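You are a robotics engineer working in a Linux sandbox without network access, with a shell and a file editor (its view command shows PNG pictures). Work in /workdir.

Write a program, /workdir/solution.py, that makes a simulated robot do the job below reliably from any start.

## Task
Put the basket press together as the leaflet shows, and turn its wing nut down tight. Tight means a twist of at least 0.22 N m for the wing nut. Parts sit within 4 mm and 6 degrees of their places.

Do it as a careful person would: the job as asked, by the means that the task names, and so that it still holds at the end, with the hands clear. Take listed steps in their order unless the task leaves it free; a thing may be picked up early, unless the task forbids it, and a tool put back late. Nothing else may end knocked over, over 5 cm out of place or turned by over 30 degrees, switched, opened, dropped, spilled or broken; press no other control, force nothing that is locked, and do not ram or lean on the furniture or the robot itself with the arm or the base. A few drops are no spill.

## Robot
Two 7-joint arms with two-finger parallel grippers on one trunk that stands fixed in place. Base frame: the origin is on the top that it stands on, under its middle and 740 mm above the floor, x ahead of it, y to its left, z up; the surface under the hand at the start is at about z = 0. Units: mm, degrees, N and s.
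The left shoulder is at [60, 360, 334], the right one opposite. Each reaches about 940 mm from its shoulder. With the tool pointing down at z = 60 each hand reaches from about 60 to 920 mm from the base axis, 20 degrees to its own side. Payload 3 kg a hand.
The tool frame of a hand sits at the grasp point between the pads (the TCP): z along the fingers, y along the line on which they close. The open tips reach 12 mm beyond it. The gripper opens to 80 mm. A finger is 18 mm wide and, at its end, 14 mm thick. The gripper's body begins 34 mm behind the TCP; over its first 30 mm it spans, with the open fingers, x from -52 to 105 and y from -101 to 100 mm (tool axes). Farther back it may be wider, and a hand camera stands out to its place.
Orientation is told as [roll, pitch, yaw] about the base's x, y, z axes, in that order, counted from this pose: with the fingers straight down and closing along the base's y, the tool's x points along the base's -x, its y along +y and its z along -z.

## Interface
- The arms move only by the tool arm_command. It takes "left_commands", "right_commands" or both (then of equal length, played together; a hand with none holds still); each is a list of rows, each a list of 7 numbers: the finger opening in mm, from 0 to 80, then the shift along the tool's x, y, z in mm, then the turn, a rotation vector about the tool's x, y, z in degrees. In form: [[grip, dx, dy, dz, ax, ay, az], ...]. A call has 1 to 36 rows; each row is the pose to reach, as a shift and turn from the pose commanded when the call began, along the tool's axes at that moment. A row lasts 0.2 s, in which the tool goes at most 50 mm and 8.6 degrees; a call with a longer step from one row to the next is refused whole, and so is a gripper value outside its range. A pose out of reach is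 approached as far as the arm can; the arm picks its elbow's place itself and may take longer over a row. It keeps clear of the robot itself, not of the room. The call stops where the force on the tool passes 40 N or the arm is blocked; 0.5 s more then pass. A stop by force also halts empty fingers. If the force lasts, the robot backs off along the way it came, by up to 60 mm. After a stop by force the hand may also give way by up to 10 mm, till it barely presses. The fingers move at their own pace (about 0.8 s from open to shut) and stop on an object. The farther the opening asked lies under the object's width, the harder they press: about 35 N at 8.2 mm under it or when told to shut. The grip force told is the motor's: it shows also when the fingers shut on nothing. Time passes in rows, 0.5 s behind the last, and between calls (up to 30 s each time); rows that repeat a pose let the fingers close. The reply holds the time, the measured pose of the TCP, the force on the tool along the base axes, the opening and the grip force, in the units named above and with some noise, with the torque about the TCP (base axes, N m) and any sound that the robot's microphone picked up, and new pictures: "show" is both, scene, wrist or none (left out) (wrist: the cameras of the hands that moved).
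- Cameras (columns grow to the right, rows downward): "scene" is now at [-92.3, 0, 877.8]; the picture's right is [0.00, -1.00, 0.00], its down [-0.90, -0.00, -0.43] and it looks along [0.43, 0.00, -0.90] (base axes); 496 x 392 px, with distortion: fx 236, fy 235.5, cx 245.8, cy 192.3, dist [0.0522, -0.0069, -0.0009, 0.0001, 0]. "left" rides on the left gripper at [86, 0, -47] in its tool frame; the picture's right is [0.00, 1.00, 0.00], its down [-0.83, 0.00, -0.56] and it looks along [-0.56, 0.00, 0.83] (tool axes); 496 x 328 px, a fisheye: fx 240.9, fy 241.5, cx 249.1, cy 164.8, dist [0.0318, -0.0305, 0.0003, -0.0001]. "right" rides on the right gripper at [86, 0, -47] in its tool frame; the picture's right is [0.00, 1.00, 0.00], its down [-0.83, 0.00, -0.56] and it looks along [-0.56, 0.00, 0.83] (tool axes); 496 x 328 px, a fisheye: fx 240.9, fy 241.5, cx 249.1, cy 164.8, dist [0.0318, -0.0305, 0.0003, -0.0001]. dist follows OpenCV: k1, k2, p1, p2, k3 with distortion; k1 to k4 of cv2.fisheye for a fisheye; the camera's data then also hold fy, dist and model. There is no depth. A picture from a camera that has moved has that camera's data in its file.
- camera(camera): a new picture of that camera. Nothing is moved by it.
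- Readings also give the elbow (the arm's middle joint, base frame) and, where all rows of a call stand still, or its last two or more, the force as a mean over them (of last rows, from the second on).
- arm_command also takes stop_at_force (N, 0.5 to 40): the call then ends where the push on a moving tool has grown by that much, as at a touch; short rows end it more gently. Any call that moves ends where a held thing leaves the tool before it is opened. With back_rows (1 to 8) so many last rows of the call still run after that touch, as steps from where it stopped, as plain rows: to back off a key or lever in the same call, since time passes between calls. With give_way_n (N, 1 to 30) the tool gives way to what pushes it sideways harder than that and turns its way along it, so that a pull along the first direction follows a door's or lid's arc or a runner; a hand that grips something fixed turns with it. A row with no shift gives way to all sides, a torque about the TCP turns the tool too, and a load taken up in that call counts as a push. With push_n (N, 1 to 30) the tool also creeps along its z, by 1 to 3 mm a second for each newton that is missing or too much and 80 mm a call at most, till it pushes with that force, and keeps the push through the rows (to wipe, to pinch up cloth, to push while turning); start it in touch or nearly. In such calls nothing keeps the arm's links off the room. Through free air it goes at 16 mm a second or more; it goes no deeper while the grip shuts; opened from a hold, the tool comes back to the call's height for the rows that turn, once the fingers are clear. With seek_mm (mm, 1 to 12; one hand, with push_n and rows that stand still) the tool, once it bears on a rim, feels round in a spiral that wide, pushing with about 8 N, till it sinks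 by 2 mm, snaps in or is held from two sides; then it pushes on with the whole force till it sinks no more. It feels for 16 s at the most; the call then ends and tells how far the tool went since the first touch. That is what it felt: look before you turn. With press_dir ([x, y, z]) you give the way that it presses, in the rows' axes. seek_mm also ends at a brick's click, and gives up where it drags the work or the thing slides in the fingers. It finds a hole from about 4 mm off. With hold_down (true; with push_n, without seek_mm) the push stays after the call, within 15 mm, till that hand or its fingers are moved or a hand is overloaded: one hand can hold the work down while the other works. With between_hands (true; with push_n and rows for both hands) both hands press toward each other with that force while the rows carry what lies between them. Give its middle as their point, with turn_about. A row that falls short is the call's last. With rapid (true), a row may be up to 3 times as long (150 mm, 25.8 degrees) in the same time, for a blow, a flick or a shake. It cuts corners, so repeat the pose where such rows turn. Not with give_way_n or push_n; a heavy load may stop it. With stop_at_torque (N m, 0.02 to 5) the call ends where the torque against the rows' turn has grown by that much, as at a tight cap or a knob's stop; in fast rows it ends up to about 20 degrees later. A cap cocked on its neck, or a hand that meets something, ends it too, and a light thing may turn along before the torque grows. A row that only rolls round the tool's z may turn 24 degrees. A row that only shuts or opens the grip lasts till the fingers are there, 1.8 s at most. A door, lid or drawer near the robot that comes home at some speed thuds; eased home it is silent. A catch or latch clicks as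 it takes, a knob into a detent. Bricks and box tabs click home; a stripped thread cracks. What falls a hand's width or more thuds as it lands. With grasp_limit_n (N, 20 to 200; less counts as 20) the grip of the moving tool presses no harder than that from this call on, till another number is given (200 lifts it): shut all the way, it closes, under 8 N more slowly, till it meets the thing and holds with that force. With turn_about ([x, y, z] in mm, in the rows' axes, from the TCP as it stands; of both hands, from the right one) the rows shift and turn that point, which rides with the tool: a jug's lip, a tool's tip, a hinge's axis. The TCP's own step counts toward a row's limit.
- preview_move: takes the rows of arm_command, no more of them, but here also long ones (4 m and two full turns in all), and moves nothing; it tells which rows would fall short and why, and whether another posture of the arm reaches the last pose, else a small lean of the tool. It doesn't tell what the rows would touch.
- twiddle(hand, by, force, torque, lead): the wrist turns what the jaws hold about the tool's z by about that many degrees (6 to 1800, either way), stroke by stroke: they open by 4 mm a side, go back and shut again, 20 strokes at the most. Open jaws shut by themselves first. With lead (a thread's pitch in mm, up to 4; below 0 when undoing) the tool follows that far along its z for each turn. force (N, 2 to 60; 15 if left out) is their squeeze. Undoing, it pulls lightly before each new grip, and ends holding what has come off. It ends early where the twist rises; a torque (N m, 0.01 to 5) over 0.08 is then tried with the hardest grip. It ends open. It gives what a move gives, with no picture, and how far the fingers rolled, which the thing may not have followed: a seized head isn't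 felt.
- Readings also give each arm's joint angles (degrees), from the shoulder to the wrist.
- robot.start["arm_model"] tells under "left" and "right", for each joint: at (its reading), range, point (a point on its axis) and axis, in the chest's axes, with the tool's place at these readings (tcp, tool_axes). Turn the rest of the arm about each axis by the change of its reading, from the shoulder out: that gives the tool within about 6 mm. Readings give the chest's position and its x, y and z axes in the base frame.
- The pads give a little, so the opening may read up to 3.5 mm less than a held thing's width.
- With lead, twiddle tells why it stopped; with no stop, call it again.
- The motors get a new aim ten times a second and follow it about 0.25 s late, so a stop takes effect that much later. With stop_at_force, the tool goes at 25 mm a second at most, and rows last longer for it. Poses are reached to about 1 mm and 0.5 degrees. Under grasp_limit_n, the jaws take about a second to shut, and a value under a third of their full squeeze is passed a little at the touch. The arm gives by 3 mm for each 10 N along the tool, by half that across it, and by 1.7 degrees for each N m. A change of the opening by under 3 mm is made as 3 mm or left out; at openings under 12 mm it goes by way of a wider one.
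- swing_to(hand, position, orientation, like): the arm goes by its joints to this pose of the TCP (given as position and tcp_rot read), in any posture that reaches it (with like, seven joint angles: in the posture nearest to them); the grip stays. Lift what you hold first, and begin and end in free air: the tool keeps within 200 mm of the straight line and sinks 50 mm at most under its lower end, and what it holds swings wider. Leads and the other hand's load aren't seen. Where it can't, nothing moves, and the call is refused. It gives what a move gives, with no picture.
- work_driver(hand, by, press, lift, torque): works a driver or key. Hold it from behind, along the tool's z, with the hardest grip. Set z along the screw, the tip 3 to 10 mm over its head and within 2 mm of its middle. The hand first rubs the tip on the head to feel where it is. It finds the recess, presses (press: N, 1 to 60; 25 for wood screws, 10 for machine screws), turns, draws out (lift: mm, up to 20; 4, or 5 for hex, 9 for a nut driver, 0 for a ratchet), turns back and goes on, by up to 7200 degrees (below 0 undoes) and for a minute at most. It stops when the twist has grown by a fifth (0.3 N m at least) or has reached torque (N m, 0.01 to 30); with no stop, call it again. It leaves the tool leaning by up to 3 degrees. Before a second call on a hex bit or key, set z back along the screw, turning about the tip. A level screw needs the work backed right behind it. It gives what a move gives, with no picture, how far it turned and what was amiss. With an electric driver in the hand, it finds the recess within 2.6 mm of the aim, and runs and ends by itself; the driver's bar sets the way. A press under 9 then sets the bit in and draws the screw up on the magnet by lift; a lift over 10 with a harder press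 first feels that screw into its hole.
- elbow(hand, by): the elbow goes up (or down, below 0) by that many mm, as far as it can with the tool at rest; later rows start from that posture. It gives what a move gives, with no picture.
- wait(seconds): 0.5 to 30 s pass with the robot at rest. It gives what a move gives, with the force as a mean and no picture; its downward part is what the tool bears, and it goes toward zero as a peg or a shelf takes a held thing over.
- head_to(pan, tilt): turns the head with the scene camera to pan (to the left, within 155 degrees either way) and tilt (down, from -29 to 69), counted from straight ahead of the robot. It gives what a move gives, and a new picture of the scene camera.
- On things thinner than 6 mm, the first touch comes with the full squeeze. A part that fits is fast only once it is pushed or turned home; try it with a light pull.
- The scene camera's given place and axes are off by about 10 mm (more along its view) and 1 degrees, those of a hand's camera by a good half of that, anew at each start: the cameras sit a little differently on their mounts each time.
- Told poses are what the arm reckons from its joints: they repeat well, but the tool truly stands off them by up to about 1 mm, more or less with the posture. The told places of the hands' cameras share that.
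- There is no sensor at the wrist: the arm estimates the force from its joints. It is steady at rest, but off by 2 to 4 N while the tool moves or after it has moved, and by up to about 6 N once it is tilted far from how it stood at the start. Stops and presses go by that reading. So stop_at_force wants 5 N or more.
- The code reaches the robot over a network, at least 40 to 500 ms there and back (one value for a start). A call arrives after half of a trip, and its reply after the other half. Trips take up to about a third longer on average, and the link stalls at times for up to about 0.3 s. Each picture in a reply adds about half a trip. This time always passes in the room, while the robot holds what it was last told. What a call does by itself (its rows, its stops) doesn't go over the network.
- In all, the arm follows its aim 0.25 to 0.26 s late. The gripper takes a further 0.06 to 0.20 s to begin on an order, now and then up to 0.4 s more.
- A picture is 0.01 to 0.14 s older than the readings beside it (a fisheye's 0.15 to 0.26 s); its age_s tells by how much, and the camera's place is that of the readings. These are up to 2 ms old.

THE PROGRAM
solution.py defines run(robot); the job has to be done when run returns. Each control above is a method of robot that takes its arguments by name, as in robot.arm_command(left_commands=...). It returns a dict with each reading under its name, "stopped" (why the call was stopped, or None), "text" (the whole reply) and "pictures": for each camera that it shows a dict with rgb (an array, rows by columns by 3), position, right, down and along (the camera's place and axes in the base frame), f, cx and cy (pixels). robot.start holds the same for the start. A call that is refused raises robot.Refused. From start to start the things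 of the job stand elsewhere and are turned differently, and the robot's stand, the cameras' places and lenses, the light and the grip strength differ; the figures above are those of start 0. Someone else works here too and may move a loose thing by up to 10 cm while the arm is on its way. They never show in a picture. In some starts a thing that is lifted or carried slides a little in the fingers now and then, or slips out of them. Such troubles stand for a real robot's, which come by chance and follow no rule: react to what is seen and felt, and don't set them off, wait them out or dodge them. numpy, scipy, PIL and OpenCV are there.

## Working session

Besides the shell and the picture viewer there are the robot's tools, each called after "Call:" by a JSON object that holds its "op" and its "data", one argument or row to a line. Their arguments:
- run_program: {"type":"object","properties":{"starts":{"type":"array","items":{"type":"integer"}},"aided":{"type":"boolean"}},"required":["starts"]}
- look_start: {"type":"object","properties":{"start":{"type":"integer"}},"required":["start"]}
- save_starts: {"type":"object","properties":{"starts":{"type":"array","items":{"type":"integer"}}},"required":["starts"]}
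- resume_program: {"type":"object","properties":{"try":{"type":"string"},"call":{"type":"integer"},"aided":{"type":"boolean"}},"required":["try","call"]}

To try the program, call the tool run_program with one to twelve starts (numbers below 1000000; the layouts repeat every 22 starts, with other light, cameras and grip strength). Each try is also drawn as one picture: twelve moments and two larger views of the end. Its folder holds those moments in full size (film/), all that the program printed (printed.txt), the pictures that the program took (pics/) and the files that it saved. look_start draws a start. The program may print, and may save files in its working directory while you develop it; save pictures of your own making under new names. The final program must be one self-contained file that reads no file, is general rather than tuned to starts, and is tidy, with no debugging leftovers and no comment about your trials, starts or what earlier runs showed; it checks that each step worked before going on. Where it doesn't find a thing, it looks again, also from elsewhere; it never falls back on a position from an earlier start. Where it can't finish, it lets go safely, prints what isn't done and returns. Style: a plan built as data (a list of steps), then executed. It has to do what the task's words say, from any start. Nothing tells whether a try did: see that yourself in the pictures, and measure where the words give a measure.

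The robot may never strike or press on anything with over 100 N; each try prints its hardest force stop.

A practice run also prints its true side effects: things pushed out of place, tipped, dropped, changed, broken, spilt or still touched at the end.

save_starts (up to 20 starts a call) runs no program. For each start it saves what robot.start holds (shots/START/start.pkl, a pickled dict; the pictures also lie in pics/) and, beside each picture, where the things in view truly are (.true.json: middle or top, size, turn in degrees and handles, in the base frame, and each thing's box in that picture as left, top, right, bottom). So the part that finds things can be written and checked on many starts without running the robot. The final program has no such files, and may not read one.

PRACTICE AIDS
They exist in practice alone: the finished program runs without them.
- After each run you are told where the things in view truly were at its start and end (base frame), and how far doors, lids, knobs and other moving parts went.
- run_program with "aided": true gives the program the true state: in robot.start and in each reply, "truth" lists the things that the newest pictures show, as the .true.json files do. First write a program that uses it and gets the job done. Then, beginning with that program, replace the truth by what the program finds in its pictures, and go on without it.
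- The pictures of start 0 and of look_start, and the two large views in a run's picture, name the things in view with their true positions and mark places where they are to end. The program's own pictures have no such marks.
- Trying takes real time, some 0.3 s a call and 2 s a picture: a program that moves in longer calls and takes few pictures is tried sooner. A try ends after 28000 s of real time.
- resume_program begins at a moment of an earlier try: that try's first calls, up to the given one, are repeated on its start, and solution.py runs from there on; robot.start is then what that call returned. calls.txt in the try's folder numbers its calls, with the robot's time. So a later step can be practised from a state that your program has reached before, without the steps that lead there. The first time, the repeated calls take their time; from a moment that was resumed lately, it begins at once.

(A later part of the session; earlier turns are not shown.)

Call:
{"op": "run_program", "data": {
  "starts": [0,3,5,7,9,10,14,17,18,19,20],
  "aided": true
}}

```text
start 0: the program ran to its end; ended at 798 s after 336 calls; force stops 0; side effects: none; picture: runs/028_start0/film.png
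truly, at the start (base frame, mm): basket press middle [281.0, -10.0, 77.0], turned 134.0 degrees; oak stave middle [380.0, 367.0, 53.0], turned -90.0 degrees; oak stave middle [380.0, 309.0, 53.0], turned -90.0 degrees; oak stave middle [380.0, 251.0, 53.0], turned -90.0 degrees; oak stave middle [380.0, 193.0, 53.0], turned -90.0 degrees; oak stave middle [260.0, 367.0, 53.0], turned -90.0 degrees; oak stave middle [260.0, 309.0, 53.0], turned -90.0 degrees; oak stave middle [260.0, 251.0, 53.0], turned -90.0 degrees; oak stave middle [260.0, 193.0, 53.0], turned -90.0 degrees; pressing plate middle [185.0, -229.0, 25.0], turned 25.0 degrees; steel hoop middle [347.0, -240.0, 17.0], turned 12.0 degrees; pressing block middle [414.0, -415.0, 45.0], turned 100.0 degrees; brass collar middle [335.0, -427.0, 11.0], turned -177.0 degrees; wing nut middle [181.0, -391.0, 24.0], turned -78.0 degrees; press leaflet middle [562.0, -18.0, 133.0], turned -89.0 degrees; fittings board middle [289.0, -295.0, 5.0], turned -94.0 degrees
truly, at the end (base frame, mm): basket press middle [281.0, -10.0, 77.0], turned 134.0 degrees; oak stave middle [380.0, 367.0, 53.0], turned -90.0 degrees; oak stave middle [380.0, 309.0, 53.0], turned -90.0 degrees; oak stave middle [320.0, -19.0, 73.0], turned -91.0 degrees; oak stave middle [272.0, -65.0, 73.0], turned 179.0 degrees; oak stave middle [260.0, 367.0, 53.0], turned -90.0 degrees; oak stave middle [260.0, 309.0, 53.0], turned -90.0 degrees; oak stave middle [306.0, -51.0, 73.0], turned -136.0 degrees; oak stave middle [239.0, -50.0, 73.0], turned -47.0 degrees; pressing plate middle [273.0, -18.0, 45.0], turned 24.0 degrees; steel hoop middle [347.0, -240.0, 17.0], turned 12.0 degrees; pressing block middle [273.0, -17.0, 95.0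], turned 174.0 degrees; brass collar middle [335.0, -427.0, 11.0], turned -177.0 degrees; wing nut middle [181.0, -391.0, 24.0], turned -78.0 degrees; gilt-rimmed glass middle [262.0, -585.0, 51.0], turned -90.0 degrees; gilt-rimmed glass middle [262.0, -705.0, 51.0], turned -90.0 degrees
Trouble when trying to fill stave slot 5: the stave 5 is no longer where it was
Trouble when trying to fill stave slot 5: the stave 5 is no longer where it was
Trouble when trying to fill stave slot 5: the stave 5 is no longer where it was
Trouble when trying to fill stave slot 5: the stave 5 is no longer where it was
Trouble when trying to fill stave slot 5: the stave 5 is no longer where it was
Trouble when trying to fill stave slot 5: the stave 5 is no longer where it was
Trouble when trying to fill stave slot 5: the stave 5 is no longer where it was
NOT DONE fill stave slot 5
real 1219s cpu 108s calls 336

start 3: the program ran to its end; ended at 1202 s after 629 calls; force stops 0; side effects: none; picture: runs/028_start3/film.png
truly, at the start (base frame, mm): basket press middle [262.0, -131.0, 77.0], turned -94.0 degrees; oak stave middle [432.0, 283.0, 53.0], turned -92.0 degrees; oak stave middle [431.0, 225.0, 53.0], turned -92.0 degrees; oak stave middle [429.0, 167.0, 53.0], turned -92.0 degrees; oak stave middle [428.0, 109.0, 53.0], turned -92.0 degrees; oak stave middle [312.0, 286.0, 53.0], turned -92.0 degrees; oak stave middle [311.0, 228.0, 53.0], turned -92.0 degrees; oak stave middle [309.0, 170.0, 53.0], turned -92.0 degrees; oak stave middle [308.0, 113.0, 53.0], turned -92.0 degrees; pressing plate middle [240.0, -397.0, 25.0], turned -17.0 degrees; steel hoop middle [400.0, -329.0, 17.0], turned 68.0 degrees; pressing block middle [455.0, -499.0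, 45.0], turned 148.0 degrees; brass collar middle [389.0, -449.0, 15.0], turned 74.0 degrees; wing nut middle [167.0, -496.0, 14.0], turned 129.0 degrees; press leaflet middle [606.0, -112.0, 133.0], turned -90.0 degrees; fittings board middle [340.0, -400.0, 5.0], turned -90.0 degrees
truly, at the end (base frame, mm): basket press middle [262.0, -131.0, 77.0], turned -94.0 degrees; oak stave middle [421.0, 419.0, 43.0], turned -30.0 degrees; oak stave middle [276.0, -85.0, 73.0], turned 176.0 degrees; oak stave middle [319.0, -135.0, 73.0], turned -94.0 degrees; oak stave middle [269.0, -178.0, 73.0], turned 176.0 degrees; oak stave middle [241.0, -96.0, 73.0], turned -139.0 degrees; oak stave middle [308.0, -101.0, 73.0], turned -49.0 degrees; oak stave middle [303.0, -167.0, 73.0], turned -139.0 degrees; oak stave middle [225.0, -128.0, 73.0], turned -94.0 degrees; pressing plate middle [273.0, -132.0, 45.0], turned 24.0 degrees; steel hoop middle [400.0, -329.0, 17.0], turned 68.0 degrees; pressing block middle [273.0, -131.0, 95.0], turned -156.0 degrees; brass collar middle [389.0, -449.0, 15.0], turned 74.0 degrees; wing nut middle [167.0, -496.0, 14.0], turned 129.0 degrees; gilt-rimmed glass middle [312.0, -685.0, 51.0], turned -90.0 degrees; gilt-rimmed glass middle [312.0, -805.0, 51.0], turned -90.0 degrees
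Trouble when trying to fill stave slot 2: the left hand does not reach [ 237. -162.  240.]
Trouble when trying to fill stave slot 3: the left hand does not reach [ 237. -162.  239.]
Trouble when trying to fill stave slot 4: the left hand does not reach [ 237. -162.  239.]
Trouble when trying to fill stave slot 5: the left hand does not reach [ 237. -162.  240.]
Trouble when trying to fill stave slot 6: the left hand does not reach [ 237. -162.  239.]
Trouble when trying to fill stave slot 7: the left hand does not reach [ 237. -162.  240.]
Trouble when trying to fill stave slot 8: the left hand does not reach [ 238. -162.  240.]
Trouble when trying to fill stave slot 8: the left hand does not reach [ 238. -162.  240.]
Trouble when trying to fill stave slot 8: the left hand does not reach [ 238. -162.  240.]
Trouble when trying to fill stave slot 8: the left hand does not reach [ 238. -162.  240.]
Trouble when trying to fill stave slot 8: the left hand does not reach [ 238. -162.  240.]
Trouble when trying to fill stave slot 8: the left hand does not reach [ 238. -162.  240.]
Trouble when trying to fill stave slot 8: the left hand does not reach [ 238. -162.  240.]
NOT DONE fill stave slot 8
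real 1630s cpu 137s calls 629

start 5: the program ran to its end; ended at 1170 s after 525 calls; force stops 0; side effects: none; picture: runs/028_start5/film.png
truly, at the start (base frame, mm): basket press middle [323.0, 9.0, 77.0], turned 118.0 degrees; oak stave middle [433.0, 377.0, 53.0], turned -88.0 degrees; oak stave middle [435.0, 319.0, 53.0], turned -88.0 degrees; oak stave middle [438.0, 261.0, 53.0], turned -88.0 degrees; oak stave middle [440.0, 203.0, 53.0], turned -88.0 degrees; oak stave middle [313.0, 373.0, 53.0], turned -88.0 degrees; oak stave middle [315.0, 315.0, 53.0], turned -88.0 degrees; oak stave middle [318.0, 257.0, 53.0], turned -88.0 degrees; oak stave middle [320.0, 199.0, 53.0], turned -88.0 degrees; pressing plate middle [250.0, -409.0, 25.0], turned 5.0 degrees; steel hoop middle [411.0, -227.0, 17.0], turned 123.0 degrees; pressing block middle [465.0, -404.0, 45.0], turned 147.0 degrees; brass collar middle [393.0, -366.0, 15.0], turned 104.0 degrees; wing nut middle [163.0, -225.0, 14.0], turned -151.0 degrees; press leaflet middle [616.0, 8.0, 133.0], turned -90.0 degrees; fittings board middle [332.0, -304.0, 5.0], turned -93.0 degrees
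truly, at the end (base frame, mm): basket press middle [323.0, 9.0, 77.0], turned 118.0 degrees; oak stave middle [269.0, 18.0, 73.0], turned -107.0 degrees; oak stave middle [328.0, 49.0, 73.0], turned -17.0 degrees; oak stave middle [358.0, -9.0, 73.0], turned -107.0 degrees; oak stave middle [300.0, -40.0, 73.0], turned 163.0 degrees; oak stave middle [292.0, 46.0, 73.0], turned 28.0 degrees; oak stave middle [355.0, 26.0, 73.0], turned -62.0 degrees; oak stave middle [336.0, -37.0, 73.0], turned -152.0 degrees; oak stave middle [272.0, -18.0, 73.0], turned -62.0 degrees; pressing plate middle [314.0, 5.0, 45.0], turned 18.0 degrees; steel hoop middle [314.0, 4.0, 111.0], turned 136.0 degrees; pressing block middle [314.0, 5.0, 95.0], turned -140.0 degrees; brass collar middle [314.0, 4.0, 135.0], turned 162.0 degrees; wing nut middle [314.0, 4.0, 153.0], turned 147.0 degrees; gilt-rimmed glass middle [312.0, -585.0, 51.0], turned -90.0 degrees; gilt-rimmed glass middle [312.0, -705.0, 51.0], turned -90.0 degrees
ALL DONE
real 1855s cpu 115s calls 525

start 7: the program ran to its end; ended at 1418 s after 584 calls; force stops 0; side effects: none; picture: runs/028_start7/film.png
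truly, at the start (base frame, mm): basket press middle [317.0, -92.0, 77.0], turned -160.0 degrees; oak stave middle [429.0, 259.0, 53.0], turned -90.0 degrees; oak stave middle [429.0, 201.0, 53.0], turned -90.0 degrees; oak stave middle [429.0, 143.0, 53.0], turned -90.0 degrees; oak stave middle [429.0, 85.0, 53.0], turned -90.0 degrees; oak stave middle [309.0, 259.0, 53.0], turned -90.0 degrees; oak stave middle [309.0, 201.0, 53.0], turned -90.0 degrees; oak stave middle [309.0, 143.0, 53.0], turned -90.0 degrees; oak stave middle [309.0, 85.0, 53.0], turned -90.0 degrees; pressing plate middle [239.0, -305.0, 25.0], turned 87.0 degrees; steel hoop middle [411.0, -385.0, 17.0], turned 122.0 degrees; pressing block middle [516.0, -554.0, 19.0], turned 38.0 degrees; brass collar middle [361.0, -512.0, 15.0], turned 21.0 degrees; wing nut middle [181.0, -435.0, 18.0], turned -154.0 degrees; fittings board middle [340.0, -400.0, 5.0], turned -90.0 degrees; press leaflet middle [607.0, -113.0, 133.0], turned -91.0 degrees
truly, at the end (base frame, mm): basket press middle [317.0, -92.0, 77.0], turned -160.0 degrees; oak stave middle [341.0, -59.0, 73.0], turned -25.0 degrees; oak stave middle [363.0, -121.0, 73.0], turned -115.0 degrees; oak stave middle [277.0, -118.0, 73.0], turned -70.0 degrees; oak stave middle [278.0, -82.0, 73.0], turned -115.0 degrees; oak stave middle [365.0, -86.0, 73.0], turned -70.0 degrees; oak stave middle [337.0, -146.0, 73.0], turned -160.0 degrees; oak stave middle [301.0, -144.0, 73.0], turned -25.0 degrees; oak stave middle [305.0, -58.0, 73.0], turned -160.0 degrees; pressing plate middle [321.0, -103.0, 45.0], turned 109.0 degrees; steel hoop middle [321.0, -102.0, 111.0], turned 154.0 degrees; pressing block middle [321.0, -102.0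, 95.0], turned 106.0 degrees; brass collar middle [320.0, -102.0, 135.0], turned 98.0 degrees; wing nut middle [321.0, -102.0, 153.0], turned -122.0 degrees; gilt-rimmed glass middle [312.0, -685.0, 51.0], turned -90.0 degrees; gilt-rimmed glass middle [312.0, -805.0, 51.0], turned -90.0 degrees
Trouble when trying to fill stave slot 5: the stave 5 is no longer where it was
ALL DONE
real 2046s cpu 181s calls 584

start 9: the program ran to its end; ended at 1164 s after 582 calls; force stops 0; side effects: none; picture: runs/028_start9/film.png
truly, at the start (base frame, mm): basket press middle [310.0, 3.0, 77.0], turned 172.0 degrees; oak stave middle [430.0, 367.0, 53.0], turned -90.0 degrees; oak stave middle [430.0, 309.0, 53.0], turned -90.0 degrees; oak stave middle [430.0, 251.0, 53.0], turned -90.0 degrees; oak stave middle [430.0, 193.0, 53.0], turned -90.0 degrees; oak stave middle [310.0, 367.0, 53.0], turned -90.0 degrees; oak stave middle [310.0, 309.0, 53.0], turned -90.0 degrees; oak stave middle [310.0, 251.0, 53.0], turned -90.0 degrees; oak stave middle [310.0, 193.0, 53.0], turned -90.0 degrees; pressing plate middle [160.0, -191.0, 20.0], turned -138.0 degrees; steel hoop middle [394.0, -203.0, 17.0], turned -144.0 degrees; pressing block middle [417.0, -464.0, 18.0], turned 0.0 degrees; brass collar middle [359.0, -369.0, 15.0], turned -87.0 degrees; wing nut middle [177.0, -328.0, 14.0], turned -120.0 degrees; press leaflet middle [614.0, -22.0, 133.0], turned -90.0 degrees; stave board middle [340.0, 280.0, 12.0], turned -90.0 degrees
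truly, at the end (base frame, mm): basket press middle [310.0, 3.0, 77.0], turned 172.0 degrees; oak stave middle [271.0, -35.0, 73.0], turned -53.0 degrees; oak stave middle [280.0, 30.0, 73.0], turned -143.0 degrees; oak stave middle [347.0, 21.0, 73.0], turned -53.0 degrees; oak stave middle [337.0, -45.0, 73.0], turned -143.0 degrees; oak stave middle [262.0, 0.0, 73.0], turned 82.0 degrees; oak stave middle [316.0, 39.0, 73.0], turned -8.0 degrees; oak stave middle [355.0, -14.0, 73.0], turned -99.0 degrees; oak stave middle [301.0, -54.0, 73.0], turned -8.0 degrees; pressing plate middle [308.0, -7.0, 45.0], turned -113.0 degrees; steel hoop middle [309.0, -8.0, 111.0], turned -109.0 degrees; pressing block middle [310.0, -8.0, 95.0], turned -39.0 degrees; brass collar middle [309.0, -7.0, 135.0], turned 5.0 degrees; wing nut middle [309.0, -7.0, 153.0], turned -111.0 degrees; gilt-rimmed glass middle [312.0, -585.0, 51.0], turned -90.0 degrees; gilt-rimmed glass middle [312.0, -705.0, 51.0], turned -90.0 degrees
Trouble when trying to put the collar on the block: stopped (right hand): the held thing left the tool; the commanded pose is now 
ALL DONE
real 1935s cpu 136s calls 582

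start 10: the program ran to its end; ended at 1195 s after 528 calls; force stops 0; side effects: none; picture: runs/028_start10/film.png
truly, at the start (base frame, mm): basket press middle [280.0, 7.0, 77.0], turned -85.0 degrees; oak stave middle [439.0, 383.0, 53.0], turned -94.0 degrees; oak stave middle [435.0, 325.0, 53.0], turned -94.0 degrees; oak stave middle [431.0, 267.0, 53.0], turned -94.0 degrees; oak stave middle [428.0, 209.0, 53.0], turned -94.0 degrees; oak stave middle [319.0, 391.0, 53.0], turned -94.0 degrees; oak stave middle [315.0, 333.0, 53.0], turned -94.0 degrees; oak stave middle [312.0, 275.0, 53.0], turned -94.0 degrees; oak stave middle [308.0, 217.0, 53.0], turned -94.0 degrees; pressing plate middle [155.0, -227.0, 20.0], turned 26.0 degrees; steel hoop middle [312.0, -186.0, 17.0], turned 99.0 degrees; pressing block middle [458.0, -404.0, 45.0], turned 15.0 degrees; brass collar middle [445.0, -206.0, 15.0], turned 157.0 degrees; wing nut middle [195.0, -311.0, 24.0], turned 6.0 degrees; press leaflet middle [613.0, 5.0, 133.0], turned -91.0 degrees; stave board middle [343.0, 302.0, 12.0], turned -94.0 degrees
truly, at the end (base frame, mm): basket press middle [280.0, 7.0, 77.0], turned -85.0 degrees; oak stave middle [255.0, 38.0, 73.0], turned -130.0 degrees; oak stave middle [321.0, 44.0, 73.0], turned -40.0 degrees; oak stave middle [295.0, -39.0, 73.0], turned -175.0 degrees; oak stave middle [327.0, -23.0, 73.0], turned -130.0 degrees; oak stave middle [287.0, 55.0, 73.0], turned -175.0 degrees; oak stave middle [337.0, 12.0, 73.0], turned -85.0 degrees; oak stave middle [260.0, -28.0, 73.0], turned -40.0 degrees; oak stave middle [244.0, 4.0, 73.0], turned -85.0 degrees; pressing plate middle [292.0, 8.0, 45.0], turned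 -13.0 degrees; steel hoop middle [291.0, 9.0, 111.0], turned 90.0 degrees; pressing block middle [290.0, 8.0, 95.0], turned 80.0 degrees; brass collar middle [290.0, 7.0, 135.0], turned -137.0 degrees; wing nut middle [291.0, 8.0, 153.0], turned -12.0 degrees; gilt-rimmed glass middle [312.0, -585.0, 51.0], turned -90.0 degrees; gilt-rimmed glass middle [312.0, -705.0, 51.0], turned -90.0 degrees
Trouble when trying to fill stave slot 3: the fingers do not get hold of the stave 3
ALL DONE
real 1967s cpu 139s calls 528

start 14: the program ran to its end; ended at 1354 s after 590 calls; force stops 0; side effects: none; picture: runs/028_start14/film.png
truly, at the start (base frame, mm): basket press middle [261.0, -2.0, 77.0], turned -15.0 degrees; oak stave middle [440.0, 378.0, 53.0], turned -94.0 degrees; oak stave middle [436.0, 320.0, 53.0], turned -94.0 degrees; oak stave middle [432.0, 262.0, 53.0], turned -94.0 degrees; oak stave middle [427.0, 204.0, 53.0], turned -94.0 degrees; oak stave middle [321.0, 387.0, 53.0], turned -94.0 degrees; oak stave middle [316.0, 329.0, 53.0], turned -94.0 degrees; oak stave middle [312.0, 271.0, 53.0], turned -94.0 degrees; oak stave middle [308.0, 213.0, 53.0], turned -94.0 degrees; pressing plate middle [201.0, -253.0, 25.0], turned 134.0 degrees; steel hoop middle [369.0, -233.0, 17.0], turned 4.0 degrees; pressing block middle [453.0, -452.0, 19.0], turned -171.0 degrees; brass collar middle [486.0, -348.0, 15.0], turned 115.0 degrees; wing nut middle [172.0, -363.0, 12.0], turned 111.0 degrees; press leaflet middle [610.0, -10.0, 133.0], turned -90.0 degrees; stave board middle [344.0, 298.0, 12.0], turned -94.0 degrees
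truly, at the end (base frame, mm): basket press middle [261.0, -2.0, 77.0], turned -15.0 degrees; oak stave middle [240.0, 50.0, 73.0], turned -150.0 degrees; oak stave middle [303.0, 32.0, 73.0], turned -60.0 degrees; oak stave middle [287.0, -32.0, 73.0], turned -150.0 degrees; oak stave middle [223.0, -15.0, 73.0], turned -60.0 degrees; oak stave middle [275.0, 54.0, 73.0], turned 165.0 degrees; oak stave middle [309.0, -3.0, 73.0], turned -105.0 degrees; oak stave middle [251.0, -37.0, 73.0], turned -15.0 degrees; oak stave middle [218.0, 21.0, 73.0], turned -105.0 degrees; pressing plate middle [264.0, 9.0, 45.0], turned 135.0 degrees; steel hoop middle [264.0, 9.0, 111.0], turned 34.0 degrees; pressing block middle [263.0, 9.0, 95.0], turned 91.0 degrees; brass collar middle [264.0, 9.0, 135.0], turned 129.0 degrees; wing nut middle [263.0, 9.0, 153.0], turned 52.0 degrees; gilt-rimmed glass middle [312.0, -585.0, 51.0], turned -90.0 degrees; gilt-rimmed glass middle [312.0, -705.0, 51.0], turned -90.0 degrees
ALL DONE
real 2062s cpu 208s calls 590

start 17: the program ran to its end; ended at 1114 s after 530 calls; force stops 0; side effects: none; picture: runs/028_start17/film.png
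truly, at the start (base frame, mm): basket press middle [302.0, -13.0, 77.0], turned 140.0 degrees; oak stave middle [439.0, 347.0, 53.0], turned -92.0 degrees; oak stave middle [436.0, 290.0, 53.0], turned -92.0 degrees; oak stave middle [434.0, 232.0, 53.0], turned -92.0 degrees; oak stave middle [432.0, 174.0, 53.0], turned -92.0 degrees; oak stave middle [319.0, 352.0, 53.0], turned -92.0 degrees; oak stave middle [317.0, 294.0, 53.0], turned -92.0 degrees; oak stave middle [314.0, 236.0, 53.0], turned -92.0 degrees; oak stave middle [312.0, 178.0, 53.0], turned -92.0 degrees; pressing plate middle [175.0, -247.0, 21.0], turned 63.0 degrees; steel hoop middle [374.0, -256.0, 17.0], turned 164.0 degrees; pressing block middle [490.0, -375.0, 45.0], turned 172.0 degrees; brass collar middle [364.0, -427.0, 11.0], turned -105.0 degrees; press leaflet middle [613.0, -33.0, 133.0], turned -91.0 degrees; stave board middle [346.0, 264.0, 12.0], turned -92.0 degrees; fittings board middle [347.0, -296.0, 5.0], turned -87.0 degrees
truly, at the end (base frame, mm): basket press middle [302.0, -13.0, 77.0], turned 140.0 degrees; oak stave middle [249.0, -25.0, 73.0], turned -85.0 degrees; oak stave middle [291.0, 26.0, 73.0], turned -175.0 degrees; oak stave middle [342.0, -17.0, 73.0], turned -85.0 degrees; oak stave middle [299.0, -68.0, 73.0], turned -175.0 degrees; oak stave middle [260.0, 9.0, 73.0], turned 50.0 degrees; oak stave middle [325.0, 15.0, 73.0], turned -40.0 degrees; oak stave middle [331.0, -52.0, 73.0], turned -130.0 degrees; oak stave middle [265.0, -57.0, 73.0], turned -40.0 degrees; pressing plate middle [295.0, -20.0, 45.0], turned 52.0 degrees; steel hoop middle [295.0, -21.0, 111.0], turned -176.0 degrees; pressing block middle [295.0, -20.0, 95.0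], turned -138.0 degrees; brass collar middle [295.0, -21.0, 135.0], turned 72.0 degrees; wing nut middle [295.0, -21.0, 153.0], turned -112.0 degrees; gilt-rimmed glass middle [312.0, -585.0, 51.0], turned -90.0 degrees; gilt-rimmed glass middle [312.0, -705.0, 51.0], turned -90.0 degrees
ALL DONE
real 1811s cpu 153s calls 530

start 18: the program ran to its end; ended at 1182 s after 575 calls; force stops 0; side effects: none; picture: runs/028_start18/film.png
truly, at the start (base frame, mm): basket press middle [310.0, -65.0, 77.0], turned -85.0 degrees; oak stave middle [383.0, 326.0, 53.0], turned -89.0 degrees; oak stave middle [384.0, 268.0, 53.0], turned -89.0 degrees; oak stave middle [385.0, 210.0, 53.0], turned -89.0 degrees; oak stave middle [386.0, 152.0, 53.0], turned -89.0 degrees; oak stave middle [263.0, 324.0, 53.0], turned -89.0 degrees; oak stave middle [264.0, 266.0, 53.0], turned -89.0 degrees; oak stave middle [265.0, 208.0, 53.0], turned -89.0 degrees; oak stave middle [266.0, 150.0, 53.0], turned -89.0 degrees; pressing plate middle [127.0, -227.0, 21.0], turned -82.0 degrees; steel hoop middle [306.0, -267.0, 17.0], turned -143.0 degrees; pressing block middle [403.0, -388.0, 45.0], turned -174.0 degrees; brass collar middle [323.0, -430.0, 15.0], turned 102.0 degrees; wing nut middle [178.0, -318.0, 24.0], turned -48.0 degrees; press leaflet middle [560.0, -60.0, 133.0], turned -90.0 degrees; fittings board middle [300.0, -347.0, 5.0], turned -89.0 degrees
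truly, at the end (base frame, mm): basket press middle [310.0, -65.0, 77.0], turned -85.0 degrees; oak stave middle [286.0, -35.0, 73.0], turned -130.0 degrees; oak stave middle [350.0, -28.0, 73.0], turned -40.0 degrees; oak stave middle [356.0, -94.0, 73.0], turned -130.0 degrees; oak stave middle [291.0, -99.0, 73.0], turned -40.0 degrees; oak stave middle [316.0, -18.0, 73.0], turned 6.0 degrees; oak stave middle [365.0, -60.0, 73.0], turned -85.0 degrees; oak stave middle [325.0, -111.0, 73.0], turned -174.0 degrees; oak stave middle [275.0, -68.0, 73.0], turned -85.0 degrees; pressing plate middle [321.0, -64.0, 45.0], turned -106.0 degrees; steel hoop middle [325.0, -65.0, 111.0], turned -123.0 degrees; pressing block middle [321.0, -63.0, 95.0], turned -124.0 degrees; brass collar middle [321.0, -64.0, 135.0], turned -178.0 degrees; wing nut middle [320.0, -64.0, 153.0], turned -125.0 degrees; gilt-rimmed glass middle [262.0, -635.0, 51.0], turned -90.0 degrees; gilt-rimmed glass middle [262.0, -755.0, 51.0], turned -90.0 degrees
Trouble when trying to put the hoop over the staves: stopped (left hand): the held thing left the tool; the commanded pose is now 
Trouble when trying to put the wing nut on the spindle: the nut has slipped
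ALL DONE
real 1868s cpu 134s calls 575

start 19: the program ran to its end; ended at 1245 s after 615 calls; force stops 0; side effects: none; picture: runs/028_start19/film.png
truly, at the start (base frame, mm): basket press middle [311.0, -22.0, 77.0], turned -96.0 degrees; oak stave middle [429.0, 357.0, 53.0], turned -87.0 degrees; oak stave middle [432.0, 299.0, 53.0], turned -87.0 degrees; oak stave middle [434.0, 241.0, 53.0], turned -87.0 degrees; oak stave middle [437.0, 183.0, 53.0], turned -87.0 degrees; oak stave middle [309.0, 351.0, 53.0], turned -87.0 degrees; oak stave middle [312.0, 293.0, 53.0], turned -87.0 degrees; oak stave middle [315.0, 235.0, 53.0], turned -87.0 degrees; oak stave middle [317.0, 177.0, 53.0], turned -87.0 degrees; pressing plate middle [215.0, -264.0, 25.0], turned -60.0 degrees; steel hoop middle [370.0, -213.0, 17.0], turned -98.0 degrees; pressing block middle [468.0, -395.0, 45.0], turned 62.0 degrees; brass collar middle [351.0, -350.0, 15.0], turned -91.0 degrees; wing nut middle [235.0, -411.0, 24.0], turned -128.0 degrees; press leaflet middle [607.0, -9.0, 133.0], turned -90.0 degrees; stave board middle [343.0, 265.0, 12.0], turned -87.0 degrees
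truly, at the end (base frame, mm): basket press middle [311.0, -22.0, 77.0], turned -96.0 degrees; oak stave middle [285.0, -53.0, 73.0], turned -51.0 degrees; oak stave middle [327.0, 23.0, 73.0], turned 174.0 degrees; oak stave middle [359.0, 6.0, 73.0], turned -51.0 degrees; oak stave middle [352.0, -60.0, 73.0], turned -141.0 degrees; oak stave middle [292.0, 13.0, 73.0], turned 39.0 degrees; oak stave middle [275.0, -19.0, 73.0], turned -96.0 degrees; oak stave middle [369.0, -29.0, 73.0], turned -96.0 degrees; oak stave middle [317.0, -70.0, 73.0], turned -7.0 degrees; pressing plate middle [323.0, -23.0, 45.0], turned -66.0 degrees; steel hoop middle [323.0, -24.0, 111.0], turned -103.0 degrees; pressing block middle [323.0, -23.0, 95.0], turned 114.0 degrees; brass collar middle [322.0, -23.0, 135.0], turned -97.0 degrees; wing nut middle [322.0, -24.0, 153.0], turned 156.0 degrees; gilt-rimmed glass middle [312.0, -585.0, 51.0], turned -90.0 degrees; gilt-rimmed glass middle [312.0, -705.0, 51.0], turned -90.0 degrees
Trouble when trying to fill stave slot 5: stopped (right hand): the held thing left the tool; the commanded pose is now the measur
solution.py:889: UserWarning: Gimbal lock detected. Setting third angle to zero since it is not possible to uniquely determine all angles.
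  self.swing(hand, posture)
Trouble when trying to fill stave slot 5: stopped (left hand): the held thing left the tool; the commanded pose is now the measure
ALL DONE
real 1982s cpu 158s calls 615

start 20: the program ran to its end; ended at 1079 s after 515 calls; force stops 0; side effects: none; picture: runs/028_start20/film.png
truly, at the start (base frame, mm): basket press middle [237.0, -32.0, 77.0], turned -170.0 degrees; oak stave middle [430.0, 317.0, 53.0], turned -90.0 degrees; oak stave middle [430.0, 259.0, 53.0], turned -90.0 degrees; oak stave middle [430.0, 201.0, 53.0], turned -90.0 degrees; oak stave middle [430.0, 143.0, 53.0], turned -90.0 degrees; oak stave middle [310.0, 317.0, 53.0], turned -90.0 degrees; oak stave middle [310.0, 259.0, 53.0], turned -90.0 degrees; oak stave middle [310.0, 201.0, 53.0], turned -90.0 degrees; oak stave middle [310.0, 143.0, 53.0], turned -90.0 degrees; pressing plate middle [213.0, -260.0, 25.0], turned -59.0 degrees; steel hoop middle [385.0, -246.0, 17.0], turned 175.0 degrees; pressing block middle [369.0, -389.0, 45.0], turned -7.0 degrees; brass collar middle [392.0, -474.0, 15.0], turned -82.0 degrees; wing nut middle [196.0, -430.0, 24.0], turned -124.0 degrees; press leaflet middle [605.0, -48.0, 133.0], turned -91.0 degrees; fittings board middle [308.0, -357.0, 5.0], turned -92.0 degrees
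truly, at the end (base frame, mm): basket press middle [237.0, -32.0, 77.0], turned -170.0 degrees; oak stave middle [266.0, -5.0, 73.0], turned -35.0 degrees; oak stave middle [277.0, -70.0, 73.0], turned -125.0 degrees; oak stave middle [247.0, -89.0, 73.0], turned -170.0 degrees; oak stave middle [193.0, -51.0, 73.0], turned -80.0 degrees; oak stave middle [284.0, -35.0, 73.0], turned -80.0 degrees; oak stave middle [212.0, -81.0, 73.0], turned -35.0 degrees; oak stave middle [201.0, -16.0, 73.0], turned -125.0 degrees; oak stave middle [231.0, 4.0, 73.0], turned 10.0 degrees; pressing plate middle [238.0, -43.0, 45.0], turned -35.0 degrees; steel hoop middle [240.0, -42.0, 111.0], turned -145.0 degrees; pressing block middle [239.0, -42.0, 95.0], turned 48.0 degrees; brass collar middle [239.0, -43.0, 135.0], turned -28.0 degrees; wing nut middle [239.0, -43.0, 153.0], turned -77.0 degrees; gilt-rimmed glass middle [312.0, -635.0, 51.0], turned -90.0 degrees; gilt-rimmed glass middle [312.0, -755.0, 51.0], turned -90.0 degrees
ALL DONE
real 1803s cpu 122s calls 515
```

```bash
cd /workdir; cat dev/lg; grep -n "stave slot 4" -A70 runs/028_start0/log.txt | cut -c1-200 | head -90
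```

```text
#!/bin/bash
grep -v "sight_nut\|others \[\|plan [a-z 0-9]* None\|sees_press" /workdir/runs/$1/log.txt | sed 's/stopped in row \([0-9]*\).*/STOP\1/; s/, .press_dir.*}/}/; s/stop_at_//; s/true tilt/tt/' | cut -c1-${2:-150}
108:== fill stave slot 4 after call 196 clock 464.5
109-  plan stave 4 (3.3, 'left', 'grip', 0, 'to', [320.0, -19.0, 72.0]) 0.3s
110-  #50 take STAVE 0.84 at [379.  252.5  53. ] tilt 0.1 d [ 0.6 -0.   0.6 -0.1 -0.  -0.1] err [-1.   1.5 -0. ] true tilt 0
111-    c203 l {'stop_at_force': 8} p[379.0, 252.1, 95.0] f[1.5, 0.0, 0.5] t[-0.06, 0.11, 0.13] w25.1  
112-    c204 l {} p[379.0, 252.2, 95.0] f[1.5, 0.0, 0.6] t[-0.04, 0.1, 0.12] w8.1  
113-    c206 l {'stop_at_force': 14} p[378.9, 252.4, 134.6] f[1.2, -0.4, -1.7] t[-0.28, 0.29, 0.11] w8.1  
114-  #51 check_hold STAVE 0.75 at [378.7 252.1  91.1] tilt 0.0 d [ 0.6 -0.2 -1.6 -0.  -0.  -0. ] err [-0.3  1.1 -0.9] true tilt 0
115-  #52 check_hold STAVE 0.73 at [320.1 -19.4 195.8] tilt 0.5 d [ 0.1  0.2 -0.1  0.3  0.1  0.2] err [ 0.1  0.6 -1.2] true tilt 0
116-  #53 sees_press PRESS 0.85 at [273.4 -17.9  -0.9] tilt 0.0 d [-0.1 -0.3 -0.9 -0.   0.   0.1] 
117-  #54 check_hold STAVE 0.86 at [320.  -18.7  97.7] tilt 0.3 d [ 0.  -0.  -0.  -0.1  0.   0.2] err [ 0.   0.3 -0.3] true tilt 0
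118-  #55 sees_press PRESS 0.85 at [273.3 -17.8  -0.5] tilt 0.1 d [ 0.2 -0.  -0.5 -0.   0.1  0. ] 
119-    c214 l {'stop_at_force': 10} p[320.3, -17.9, 122.0] f[1.5, 0.2, 0.2] t[-0.17, 0.27, 0.23] w8.1  
120-    c218 l {'stop_at_force': 10} p[320.4, -19.1, 127.3] f[1.7, 0.5, 1.2] t[-0.11, 0.3, 0.15] w0.0 stopped in row 11 (left hand): the force on the tool changed by as muc 
121-    c219 l {'stop_at_force': 10} p[320.7, -19.1, 127.3] f[0.6, 0.5, 0.1] t[-0.18, 0.1, 0.21] w0.0 stopped in row 4 (left hand): the force on the tool changed by as much 
122-  PUSHED 0.3
123-== fill stave slot 5 after call 221 clock 519.8
124-  plan stave 5 (6.5, 'right', 'grip', 2, 'to', [307.0, 15.0, 72.0]) 0.2s
125-  #56 take STAVE -0.00 at [258.9 308.7  53.4] tilt 0.3 d [ 0.2 -0.2  0.4  0.2  0.1 -0. ] err [-1.1 -0.3  0.4] true tilt 0
126-Trouble when trying to fill stave slot 5: the stave 5 is no longer where it was
127-  #57 inspect STAVE 0.66 at [258.8 309.7  53.2] tilt 0.1  err [-1.2  0.7  0.2] true tilt 0
128-  plan stave 5 (6.3, 'right', 'grip', 2, 'to', [274.0, 29.0, 72.0]) 0.4s
129-  #58 take STAVE 0.07 at [260.3 309.8  53.4] tilt 0.2 d [ 0.1 -1.5  0.1  0.2 -0.1  0.3] err [0.3 0.8 0.4] true tilt 0
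130-Trouble when trying to fill stave slot 5: the stave 5 is no longer where it was
131-  #59 inspect STAVE 0.62 at [258.9 309.7  52.3] tilt 0.4  err [-1.1  0.7 -0.7] true tilt 0
132-  plan stave 5 (6.5, 'right', 'grip', 2, 'to', [240.0, 16.0, 72.0]) 0.2s
133-  #60 take STAVE 0.09 at [260.1 309.9  52.8] tilt 0.3 d [ 0.1 -1.1  0.3  0.2  0.3  0.2] err [ 0.1  0.9 -0.2] true tilt 0
134-Trouble when trying to fill stave slot 5: the stave 5 is no longer where it was
135-  #61 inspect STAVE 0.62 at [258.8 309.4  53.1] tilt 0.4  err [-1.2  0.4  0.1] true tilt 0
136-  plan stave 5 (7.7, 'right', 'grip', 2, 'to', [226.0, -17.0, 72.0]) 0.6s
137-  #62 take STAVE 0.05 at [260.  309.3  53.1] tilt 0.1 d [-0.1 -1.3 -0.2  0.1 -0.1  0.2] err [0.  0.3 0.1] true tilt 0
138-Trouble when trying to fill stave slot 5: the stave 5 is no longer where it was
139-  #63 inspect STAVE 0.63 at [258.8 309.6  53.2] tilt 0.2  err [-1.2  0.6  0.2] true tilt 0
140-  plan stave 5 (6.5, 'right', 'grip', 2, 'to', [307.0, 15.0, 72.0]) 0.3s
141-  #64 take STAVE 0.06 at [259.6 309.9  53.6] tilt 0.3 d [ 0.3 -0.8  0.4  0.2  0.3  0.1] err [-0.4  0.9  0.6] true tilt 0
142-Trouble when trying to fill stave slot 5: the stave 5 is no longer where it was
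143-  #65 inspect STAVE 0.60 at [258.8 309.6  53.3] tilt 0.2  err [-1.2  0.6  0.3] true tilt 0
144-  plan stave 5 (6.3, 'right', 'grip', 2, 'to', [274.0, 29.0, 72.0]) 0.2s
145-  #66 take STAVE 0.09 at [260.1 309.8  53.5] tilt 0.2 d [ 0.2 -1.2  0.2  0.2  0.1  0.2] err [0.1 0.8 0.5] true tilt 0
146-Trouble when trying to fill stave slot 5: the stave 5 is no longer where it was
147-  #67 inspect STAVE 0.63 at [258.9 309.5  53.1] tilt 0.1  err [-1.1  0.5  0.1] true tilt 0
148-  plan stave 5 (6.5, 'right', 'grip', 2, 'to', [240.0, 16.0, 72.0]) 0.2s
149-  #68 take STAVE 0.03 at [260.3 309.5  53.2] tilt 0.1 d [ 0.1 -1.4  0.1  0.1 -0.1  0.2] err [0.3 0.5 0.2] true tilt 0
150-Trouble when trying to fill stave slot 5: the stave 5 is no longer where it was
151-NOT DONE fill stave slot 5
152-== end after call 336 clock 798.2
153-real 1219s cpu 108s calls 336
```

```bash
cd /workdir && grep -n "== put the hoop" -A45 runs/028_start18/log.txt | cut -c1-220; grep -n "== fill stave slot 2" -A32 runs/028_start3/log.txt | cut -c1-200
```

```text
184:== put the hoop over the staves after call 327 clock 653.8
185-  #79 inspect HOOP 0.89 at [ 305.1 -266.9   15.9] tilt 0.2  err [-0.9  0.1 -1.1] true tilt 0
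186-  plan hoop (3.5, 'left', 'grip', 2, 'to', [321.0, -64.0, 110.0]) 2.9s
187-  #80 take HOOP 0.82 at [ 305.4 -267.5   15. ] tilt 1.8 d [ 0.4 -0.6 -2.  -1.5  1.  -0.9] err [-0.6 -0.5 -2. ] true tilt 0
188-    c343 l {'stop_at_force': 8} p[280.2, -223.4, 28.2] f[0.2, 0.3, 2.1] t[-0.18, 0.14, -0.14] w31.9  
189-    c344 l {} p[280.2, -223.4, 28.3] f[0.4, -0.2, 2.1] t[-0.12, 0.1, -0.18] w15.0  
190-    c345 l {'stop_at_force': 14} p[280.2, -222.3, 68.3] f[0.3, 0.5, -0.3] t[-0.13, 0.18, -0.11] w15.0  
191-  #81 check_hold HOOP 0.74 at [ 304.8 -267.5   55.4] tilt 1.1 d [ 1.   0.5 -3.3 -0.1  0.7 -0. ] err [-0.2 -0.5 -1.6] true tilt 0
192-    STOPPED swing_to stopped (left hand): the held thing left the tool; the commanded pose is now the measured one
193-Trouble when trying to put the hoop over the staves: stopped (left hand): the held thing left the tool; the commanded pose is now the measured one
194-  #82 locate HOOP 0.86 at [ 284.7 -239.    17. ] tilt 0.4  err [-0.3  0.  -0. ] true tilt 0
195-     others [([144, -322, 52], 0.04), ([135, -322, 44], 0.03)]
196-  #83 inspect HOOP 0.86 at [ 283.9 -239.2   15.7] tilt 0.9  err [-1.1 -0.2 -1.3] true tilt 0
197-  plan hoop (3.6, 'left', 'grip', 0, 'to', [321.0, -64.0, 110.0]) 2.5s
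198-  #84 take HOOP 0.68 at [ 284.1 -239.5   16.5] tilt 0.4 d [ 0.3  0.3 -0.5  0.4 -0.1  0. ] err [-0.9 -0.5 -0.5] true tilt 0
199-    c378 l {'stop_at_force': 8} p[333.0, -252.9, 27.2] f[0.4, -0.3, 2.2] t[-0.01, 0.15, -0.02] w31.9  
200-    c379 l {} p[333.2, -253.1, 27.4] f[0.7, -0.3, 3.7] t[0.02, 0.08, -0.04] w15.0  
201-    c380 l {'stop_at_force': 14} p[333.4, -252.8, 66.5] f[-0.6, 0.5, -1.5] t[-0.25, 0.02, -0.04] w15.0  
202-  #85 check_hold HOOP 0.68 at [ 283.7 -240.1   54.9] tilt 0.6 d [ 1.  -0.4 -1.1  0.  -0.5  0.5] err [-0.3 -0.1 -1.1] true tilt 0
203-  #86 check_hold HOOP 0.65 at [320.4 -64.  180.4] tilt 0.7 d [ 0.4 -0.3 -0.5  0.1 -0.2  0.2] err [-0.6 -0.  -1.6] true tilt 0
204-  #87 sees_press PRESS 0.61 at [320.7 -64.1  -0.7] tilt 0.1 d [-0.5 -0.3 -0.7 -0.  -0.1 -0.2] 
205-  #88 check_hold HOOP 0.71 at [320.6 -64.2 131.1] tilt 0.1 d [ 0.1 -0.  -0.1 -0.1 -0.1  0. ] err [-0.4 -0.2 -1.9] true tilt 1
206-  #89 sees_press PRESS 0.71 at [320.8 -64.1  -0.8] tilt 0.1 d [-0.  -0.  -0.8 -0.1  0.1 -0. ] 
207-    c389 l {'stop_at_force': 10} p[372.3, -58.8, 127.4] f[0.3, -0.5, 2.8] t[0.17, 0.1, -0.28] w15.0  
208-    c393 l {'stop_at_force': 10} p[320.8, -64.4, 130.6] f[0.1, 0.3, 2.1] t[-0.09, 0.18, -0.28] w80.1 stopped in row 34 (left hand): the force on the tool changed by as muc 
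209-    c394 l {'stop_at_force': 10} p[320.7, -63.9, 130.6] f[0.2, -0.2, 1.9] t[-0.09, 0.1, -0.15] w80.1 stopped in row 6 (left hand): the force on the tool changed by as much 
210-  PUSHED 0.5
211-== put the collar on the block after call 396 clock 800.8
212-  #90 inspect COLLAR 0.83 at [ 321.2 -429.8   15.5] tilt 5.4  err [-1.8  0.2  0.5] true tilt 0
213-  plan collar (4.4, 'right', 'grip', 3, 'to', [321.0, -64.0, 134.0]) 3.9s
214-  #91 take COLLAR 0.78 at [ 321.7 -429.6   15.3] tilt 0.0 d [ 0.5  0.2 -0.1 -0.  -0.  -0. ] err [-1.3  0.4  0.3] true tilt 0
215-    c407 r {'stop_at_force': 8} p[322.4, -429.2, 25.9] f[2.6, -0.4, 3.0] t[-0.14, -0.02, 0.28] w47.7  
216-    c408 r {} p[322.4, -429.2, 25.9] f[2.5, -0.1, 3.0] t[-0.13, -0.04, 0.27] w31.2  
217-    c409 r {'stop_at_force': 14} p[329.3, -431.2, 64.5] f[0.0, -0.6, 1.4] t[-0.09, -0.12, 0.05] w31.2  
218-  #92 check_hold COLLAR 0.66 at [ 328.8 -431.4   53.7] tilt 0.1 d [ 0.1  0.2 -0.2 -0.   0.1 -0. ] err [-1.2 -0.4  0.7] true tilt 0
219-  #93 check_hold COLLAR 0.59 at [320.3 -63.1 195.9] tilt 0.5 d [ 1.1  0.4 -2.5  0.   0.2 -0. ] err [-0.7  0.9 -2.1] true tilt 0
220-  #94 sees_press PRESS 0.54 at [320.  -64.5  -0.7] tilt 0.1 d [-0.3  0.8 -0.7  0.1  0.   0. ] 
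221-  #95 check_hold COLLAR 0.53 at [320.2 -65.2 168.8] tilt 0.1 d [ 0.1  0.  -0.1  0.1  0.1 -0. ] err [ 0.2 -0.2 -2.2] true tilt 0
222-  #96 sees_press PRESS 0.59 at [320.  -64.3  -0.4] tilt 0.0 d [ 0.2  0.  -0.4  0.   0.   0.1] 
223-    c417 r {'stop_at_force': 10} p[320.2, -64.8, 161.8] f[1.1, -0.9, 0.9] t[-0.06, 0.0, 0.14] w31.2  
224-    c418 r {'stop_at_force': 10} p[320.5, -65.2, 149.2] f[0.4, 3.1, 0.7] t[-0.11, 0.03, 0.19] w31.2  
225-    c422 r {'stop_at_force': 10} p[320.9, -63.8, 154.9] f[2.0, 1.1, 8.1] t[0.02, 0.23, -0.05] w18.3 stopped in row 10 (right hand): the force on the tool changed by as mu 
226-    c423 r {'stop_at_force': 10} p[320.8, -63.5, 154.9] f[3.1, 0.7, 1.7] t[-0.01, 0.21, -0.04] w18.3 stopped in row 5 (right hand): the force on the tool changed by as muc 
227-  PUSHED 0.2
228-== put the wing nut on the spindle after call 425 clock 849.3
229-  #97 inspect NUT 0.62 at [ 177.1 -319.1   23.5] tilt 1.5  err [-0.9 -0.1 -0.5] true tilt 0
77:== fill stave slot 2 after call 143 clock 296.0
78-  plan stave 2 (3.4, 'left', 'grip', 0, 'to', [237.0, -162.0, 72.0]) 0.3s
79-  #37 take STAVE 0.61 at [427.7 110.5  52.7] tilt 0.5 d [ 0.1 -0.5  0.   0.4  0.1 -0.1] err [-0.3  1.5 -0.3] true tilt 0
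80-    c151 l {'stop_at_force': 8} p[428.2, 110.7, 94.4] f[1.3, 1.6, 2.0] t[-0.2, 0.17, 0.03] w25.0  
81-    c152 l {} p[428.2, 110.7, 94.4] f[1.4, 1.6, 2.1] t[-0.19, 0.17, 0.02] w8.4  
82-    c154 l {'stop_at_force': 14} p[428.1, 110.6, 134.3] f[-0.8, 2.0, 0.4] t[-0.24, -0.14, -0.14] w8.4  
83-  #38 check_hold STAVE 0.90 at [428.  110.9  91.8] tilt 0.1 d [-0.4  0.4 -0.8 -0.  -0.  -0. ] err [-0.   1.9 -0.2] true tilt 0
84-Trouble when trying to fill stave slot 2: the left hand does not reach [ 237. -162.  240.]
85-  #39 check_hold STAVE 0.86 at [420.1 420.3  51.5] tilt 0.2 d [ 0.4  0.1 -0.2  0.  -0.3  0.1] err [-0.9  1.3 -0.5] true tilt 0
86-    c161 l {'stop_at_force': 6} p[420.2, 420.0, 84.6] f[2.7, 2.2, 1.1] t[-0.22, 0.14, 0.15] w8.4 stopped in row 15 (left hand): the force on the tool changed by as muc 
87-  #40 inspect STAVE 0.73 at [420.7 419.5  41.6] tilt 0.2  err [-0.3  0.5 -1.4] true tilt 0
88-  plan stave 2 (3.4, 'left', 'grip', 0, 'to', [269.0, -178.0, 72.0]) 0.1s
89-  #41 take STAVE 0.82 at [420.4 419.8  42.2] tilt 0.3 d [ 0.4 -0.1 -0.3 -0.   0.3  0. ] err [-0.6  0.8 -0.8] true tilt 0
90-    c178 l {'stop_at_force': 8} p[420.4, 419.8, 84.5] f[1.4, 2.1, 1.1] t[-0.36, 0.04, 0.0] w25.2  
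91-    c179 l {} p[420.4, 419.8, 84.5] f[1.4, 1.9, 1.2] t[-0.36, 0.02, -0.01] w8.4  
92-    c181 l {'stop_at_force': 14} p[420.5, 419.5, 124.2] f[1.4, 2.5, -0.5] t[-0.29, 0.23, 0.05] w8.4  
93-  #42 check_hold STAVE 0.87 at [420.2 419.6  81.6] tilt 0.0 d [-0.3 -0.  -0.6  0.  -0.   0.1] err [-0.8  0.6 -0.4] true tilt 0
94-  #43 check_hold STAVE 0.67 at [ 269.6 -177.9  196.7] tilt 0.2 d [-0.1 -0.  -0.1 -0.   0.2 -0. ] err [ 1.6  0.1 -0.3] true tilt 0
95-  #44 sees_press PRESS 0.89 at [ 272.6 -131.3   -0.8] tilt 0.1 d [ 0.1 -0.2 -0.8  0.   0.1  0.1] 
96-  #45 check_hold STAVE 0.67 at [ 269.2 -178.4   97.4] tilt 0.3 d [ 0.   0.  -0.   0.1  0.   0. ] err [ 1.2 -0.4 -0.6] true tilt 0
97-  #46 sees_press PRESS 0.88 at [ 272.8 -131.3   -1. ] tilt 0.1 d [-0.  -0.2 -1.   0.   0.1  0. ] 
98-    c190 l {'stop_at_force': 10} p[270.0, -178.1, 122.3] f[1.0, 2.6, -1.7] t[-0.4, -0.06, 0.08] w8.4  
99-    c194 l {'stop_at_force': 10} p[269.8, -179.0, 127.4] f[1.9, 1.0, 1.5] t[-0.18, 0.01, 0.15] w0.0 stopped in row 12 (left hand): the force on the tool changed by as muc 
100-    c195 l {'stop_at_force': 10} p[269.9, -178.7, 127.4] f[2.8, 1.7, -0.6] t[-0.22, 0.17, 0.17] w0.0 stopped in row 6 (left hand): the force on the tool changed by as much 
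101-  PUSHED 0.3
102-== fill stave slot 3 after call 197 clock 396.8
103-  plan stave 3 (4.5, 'left', 'grip', 0, 'to', [237.0, -162.0, 72.0]) 0.4s
104-  #47 take STAVE 0.73 at [309.3 171.   52. ] tilt 0.4 d [-0.2 -0.4  0.1 -0.  -0.2 -0. ] err [ 0.3  1.  -1. ] true tilt 0
105-    c204 l {'stop_at_force': 8} p[309.5, 171.3, 94.6] f[0.6, 0.8, 1.5] t[-0.11, -0.09, 0.08] w25.0  
106-    c205 l {} p[309.5, 171.3, 94.6] f[0.6, 0.7, 1.7] t[-0.1, -0.07, 0.08] w8.4  
107-    c207 l {'stop_at_force': 14} p[309.8, 171.1, 134.1] f[1.6, 2.2, -1.1] t[-0.22, 0.17, 0.08] w8.4  
108-  #48 check_hold STAVE 0.81 at [310.  171.5  91.2] tilt 0.4 d [-0.6  0.4 -0.8  0.4  0.  -0.1] err [ 0.   1.5 -0.8] true tilt 0
109-Trouble when trying to fill stave slot 3: the left hand does not reach [ 237. -162.  239.]
```

```bash
cd /workdir && export PYTHONPATH=$PYTHONPATH:/workdir/dev OMP_NUM_THREADS=1; cat dev/show.py dev/crops.py; python3 dev/show.py 028_start0 56,58; ls runs/028_start0 | head -30
```

```text
from util import *
R=records(sys.argv[1]);ims=[]
for a in sys.argv[2].split(','):
    n,_,k=a.partition('.');r=R[int(n)];sh,V,O=unpack(r)
    for v in ([V[int(k)]] if k else V[:2]):
        im=np.ascontiguousarray(overlay(v,[(sh,r['pose'])]+[o for o in O if o[0] is not KEEP_OUT],sc=1));cv2.putText(im,a,(5,20),0,.6,(255,255,0),2);ims.append(im)
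save(ims,3)
from util import *
R=records(sys.argv[1]);ims=[]
for a in sys.argv[2].split(','):
    n,_,k=a.partition('.');r=R[int(n)];sh,V,O=unpack(r);v=V[int(k or 0)]
    im=np.ascontiguousarray(crop(v,r['pose'][:3,3],int(sys.argv[3]),300//int(sys.argv[3]),[(sh,r['pose'])],O));cv2.putText(im,a,(5,20),0,.6,(255,255,0),2);ims.append(im)
save(ims,4)
calls.txt
dbg0.jpg
dbg1.jpg
film
film.png
log.txt
pics
printed.txt
solution.py
state_0.txt
state_115.txt
state_12.txt
state_140.txt
state_166.txt
state_196.txt
state_221.txt
state_25.txt
state_336.txt
state_34.txt
state_46.txt
state_58.txt
state_86.txt
views.pkl
```

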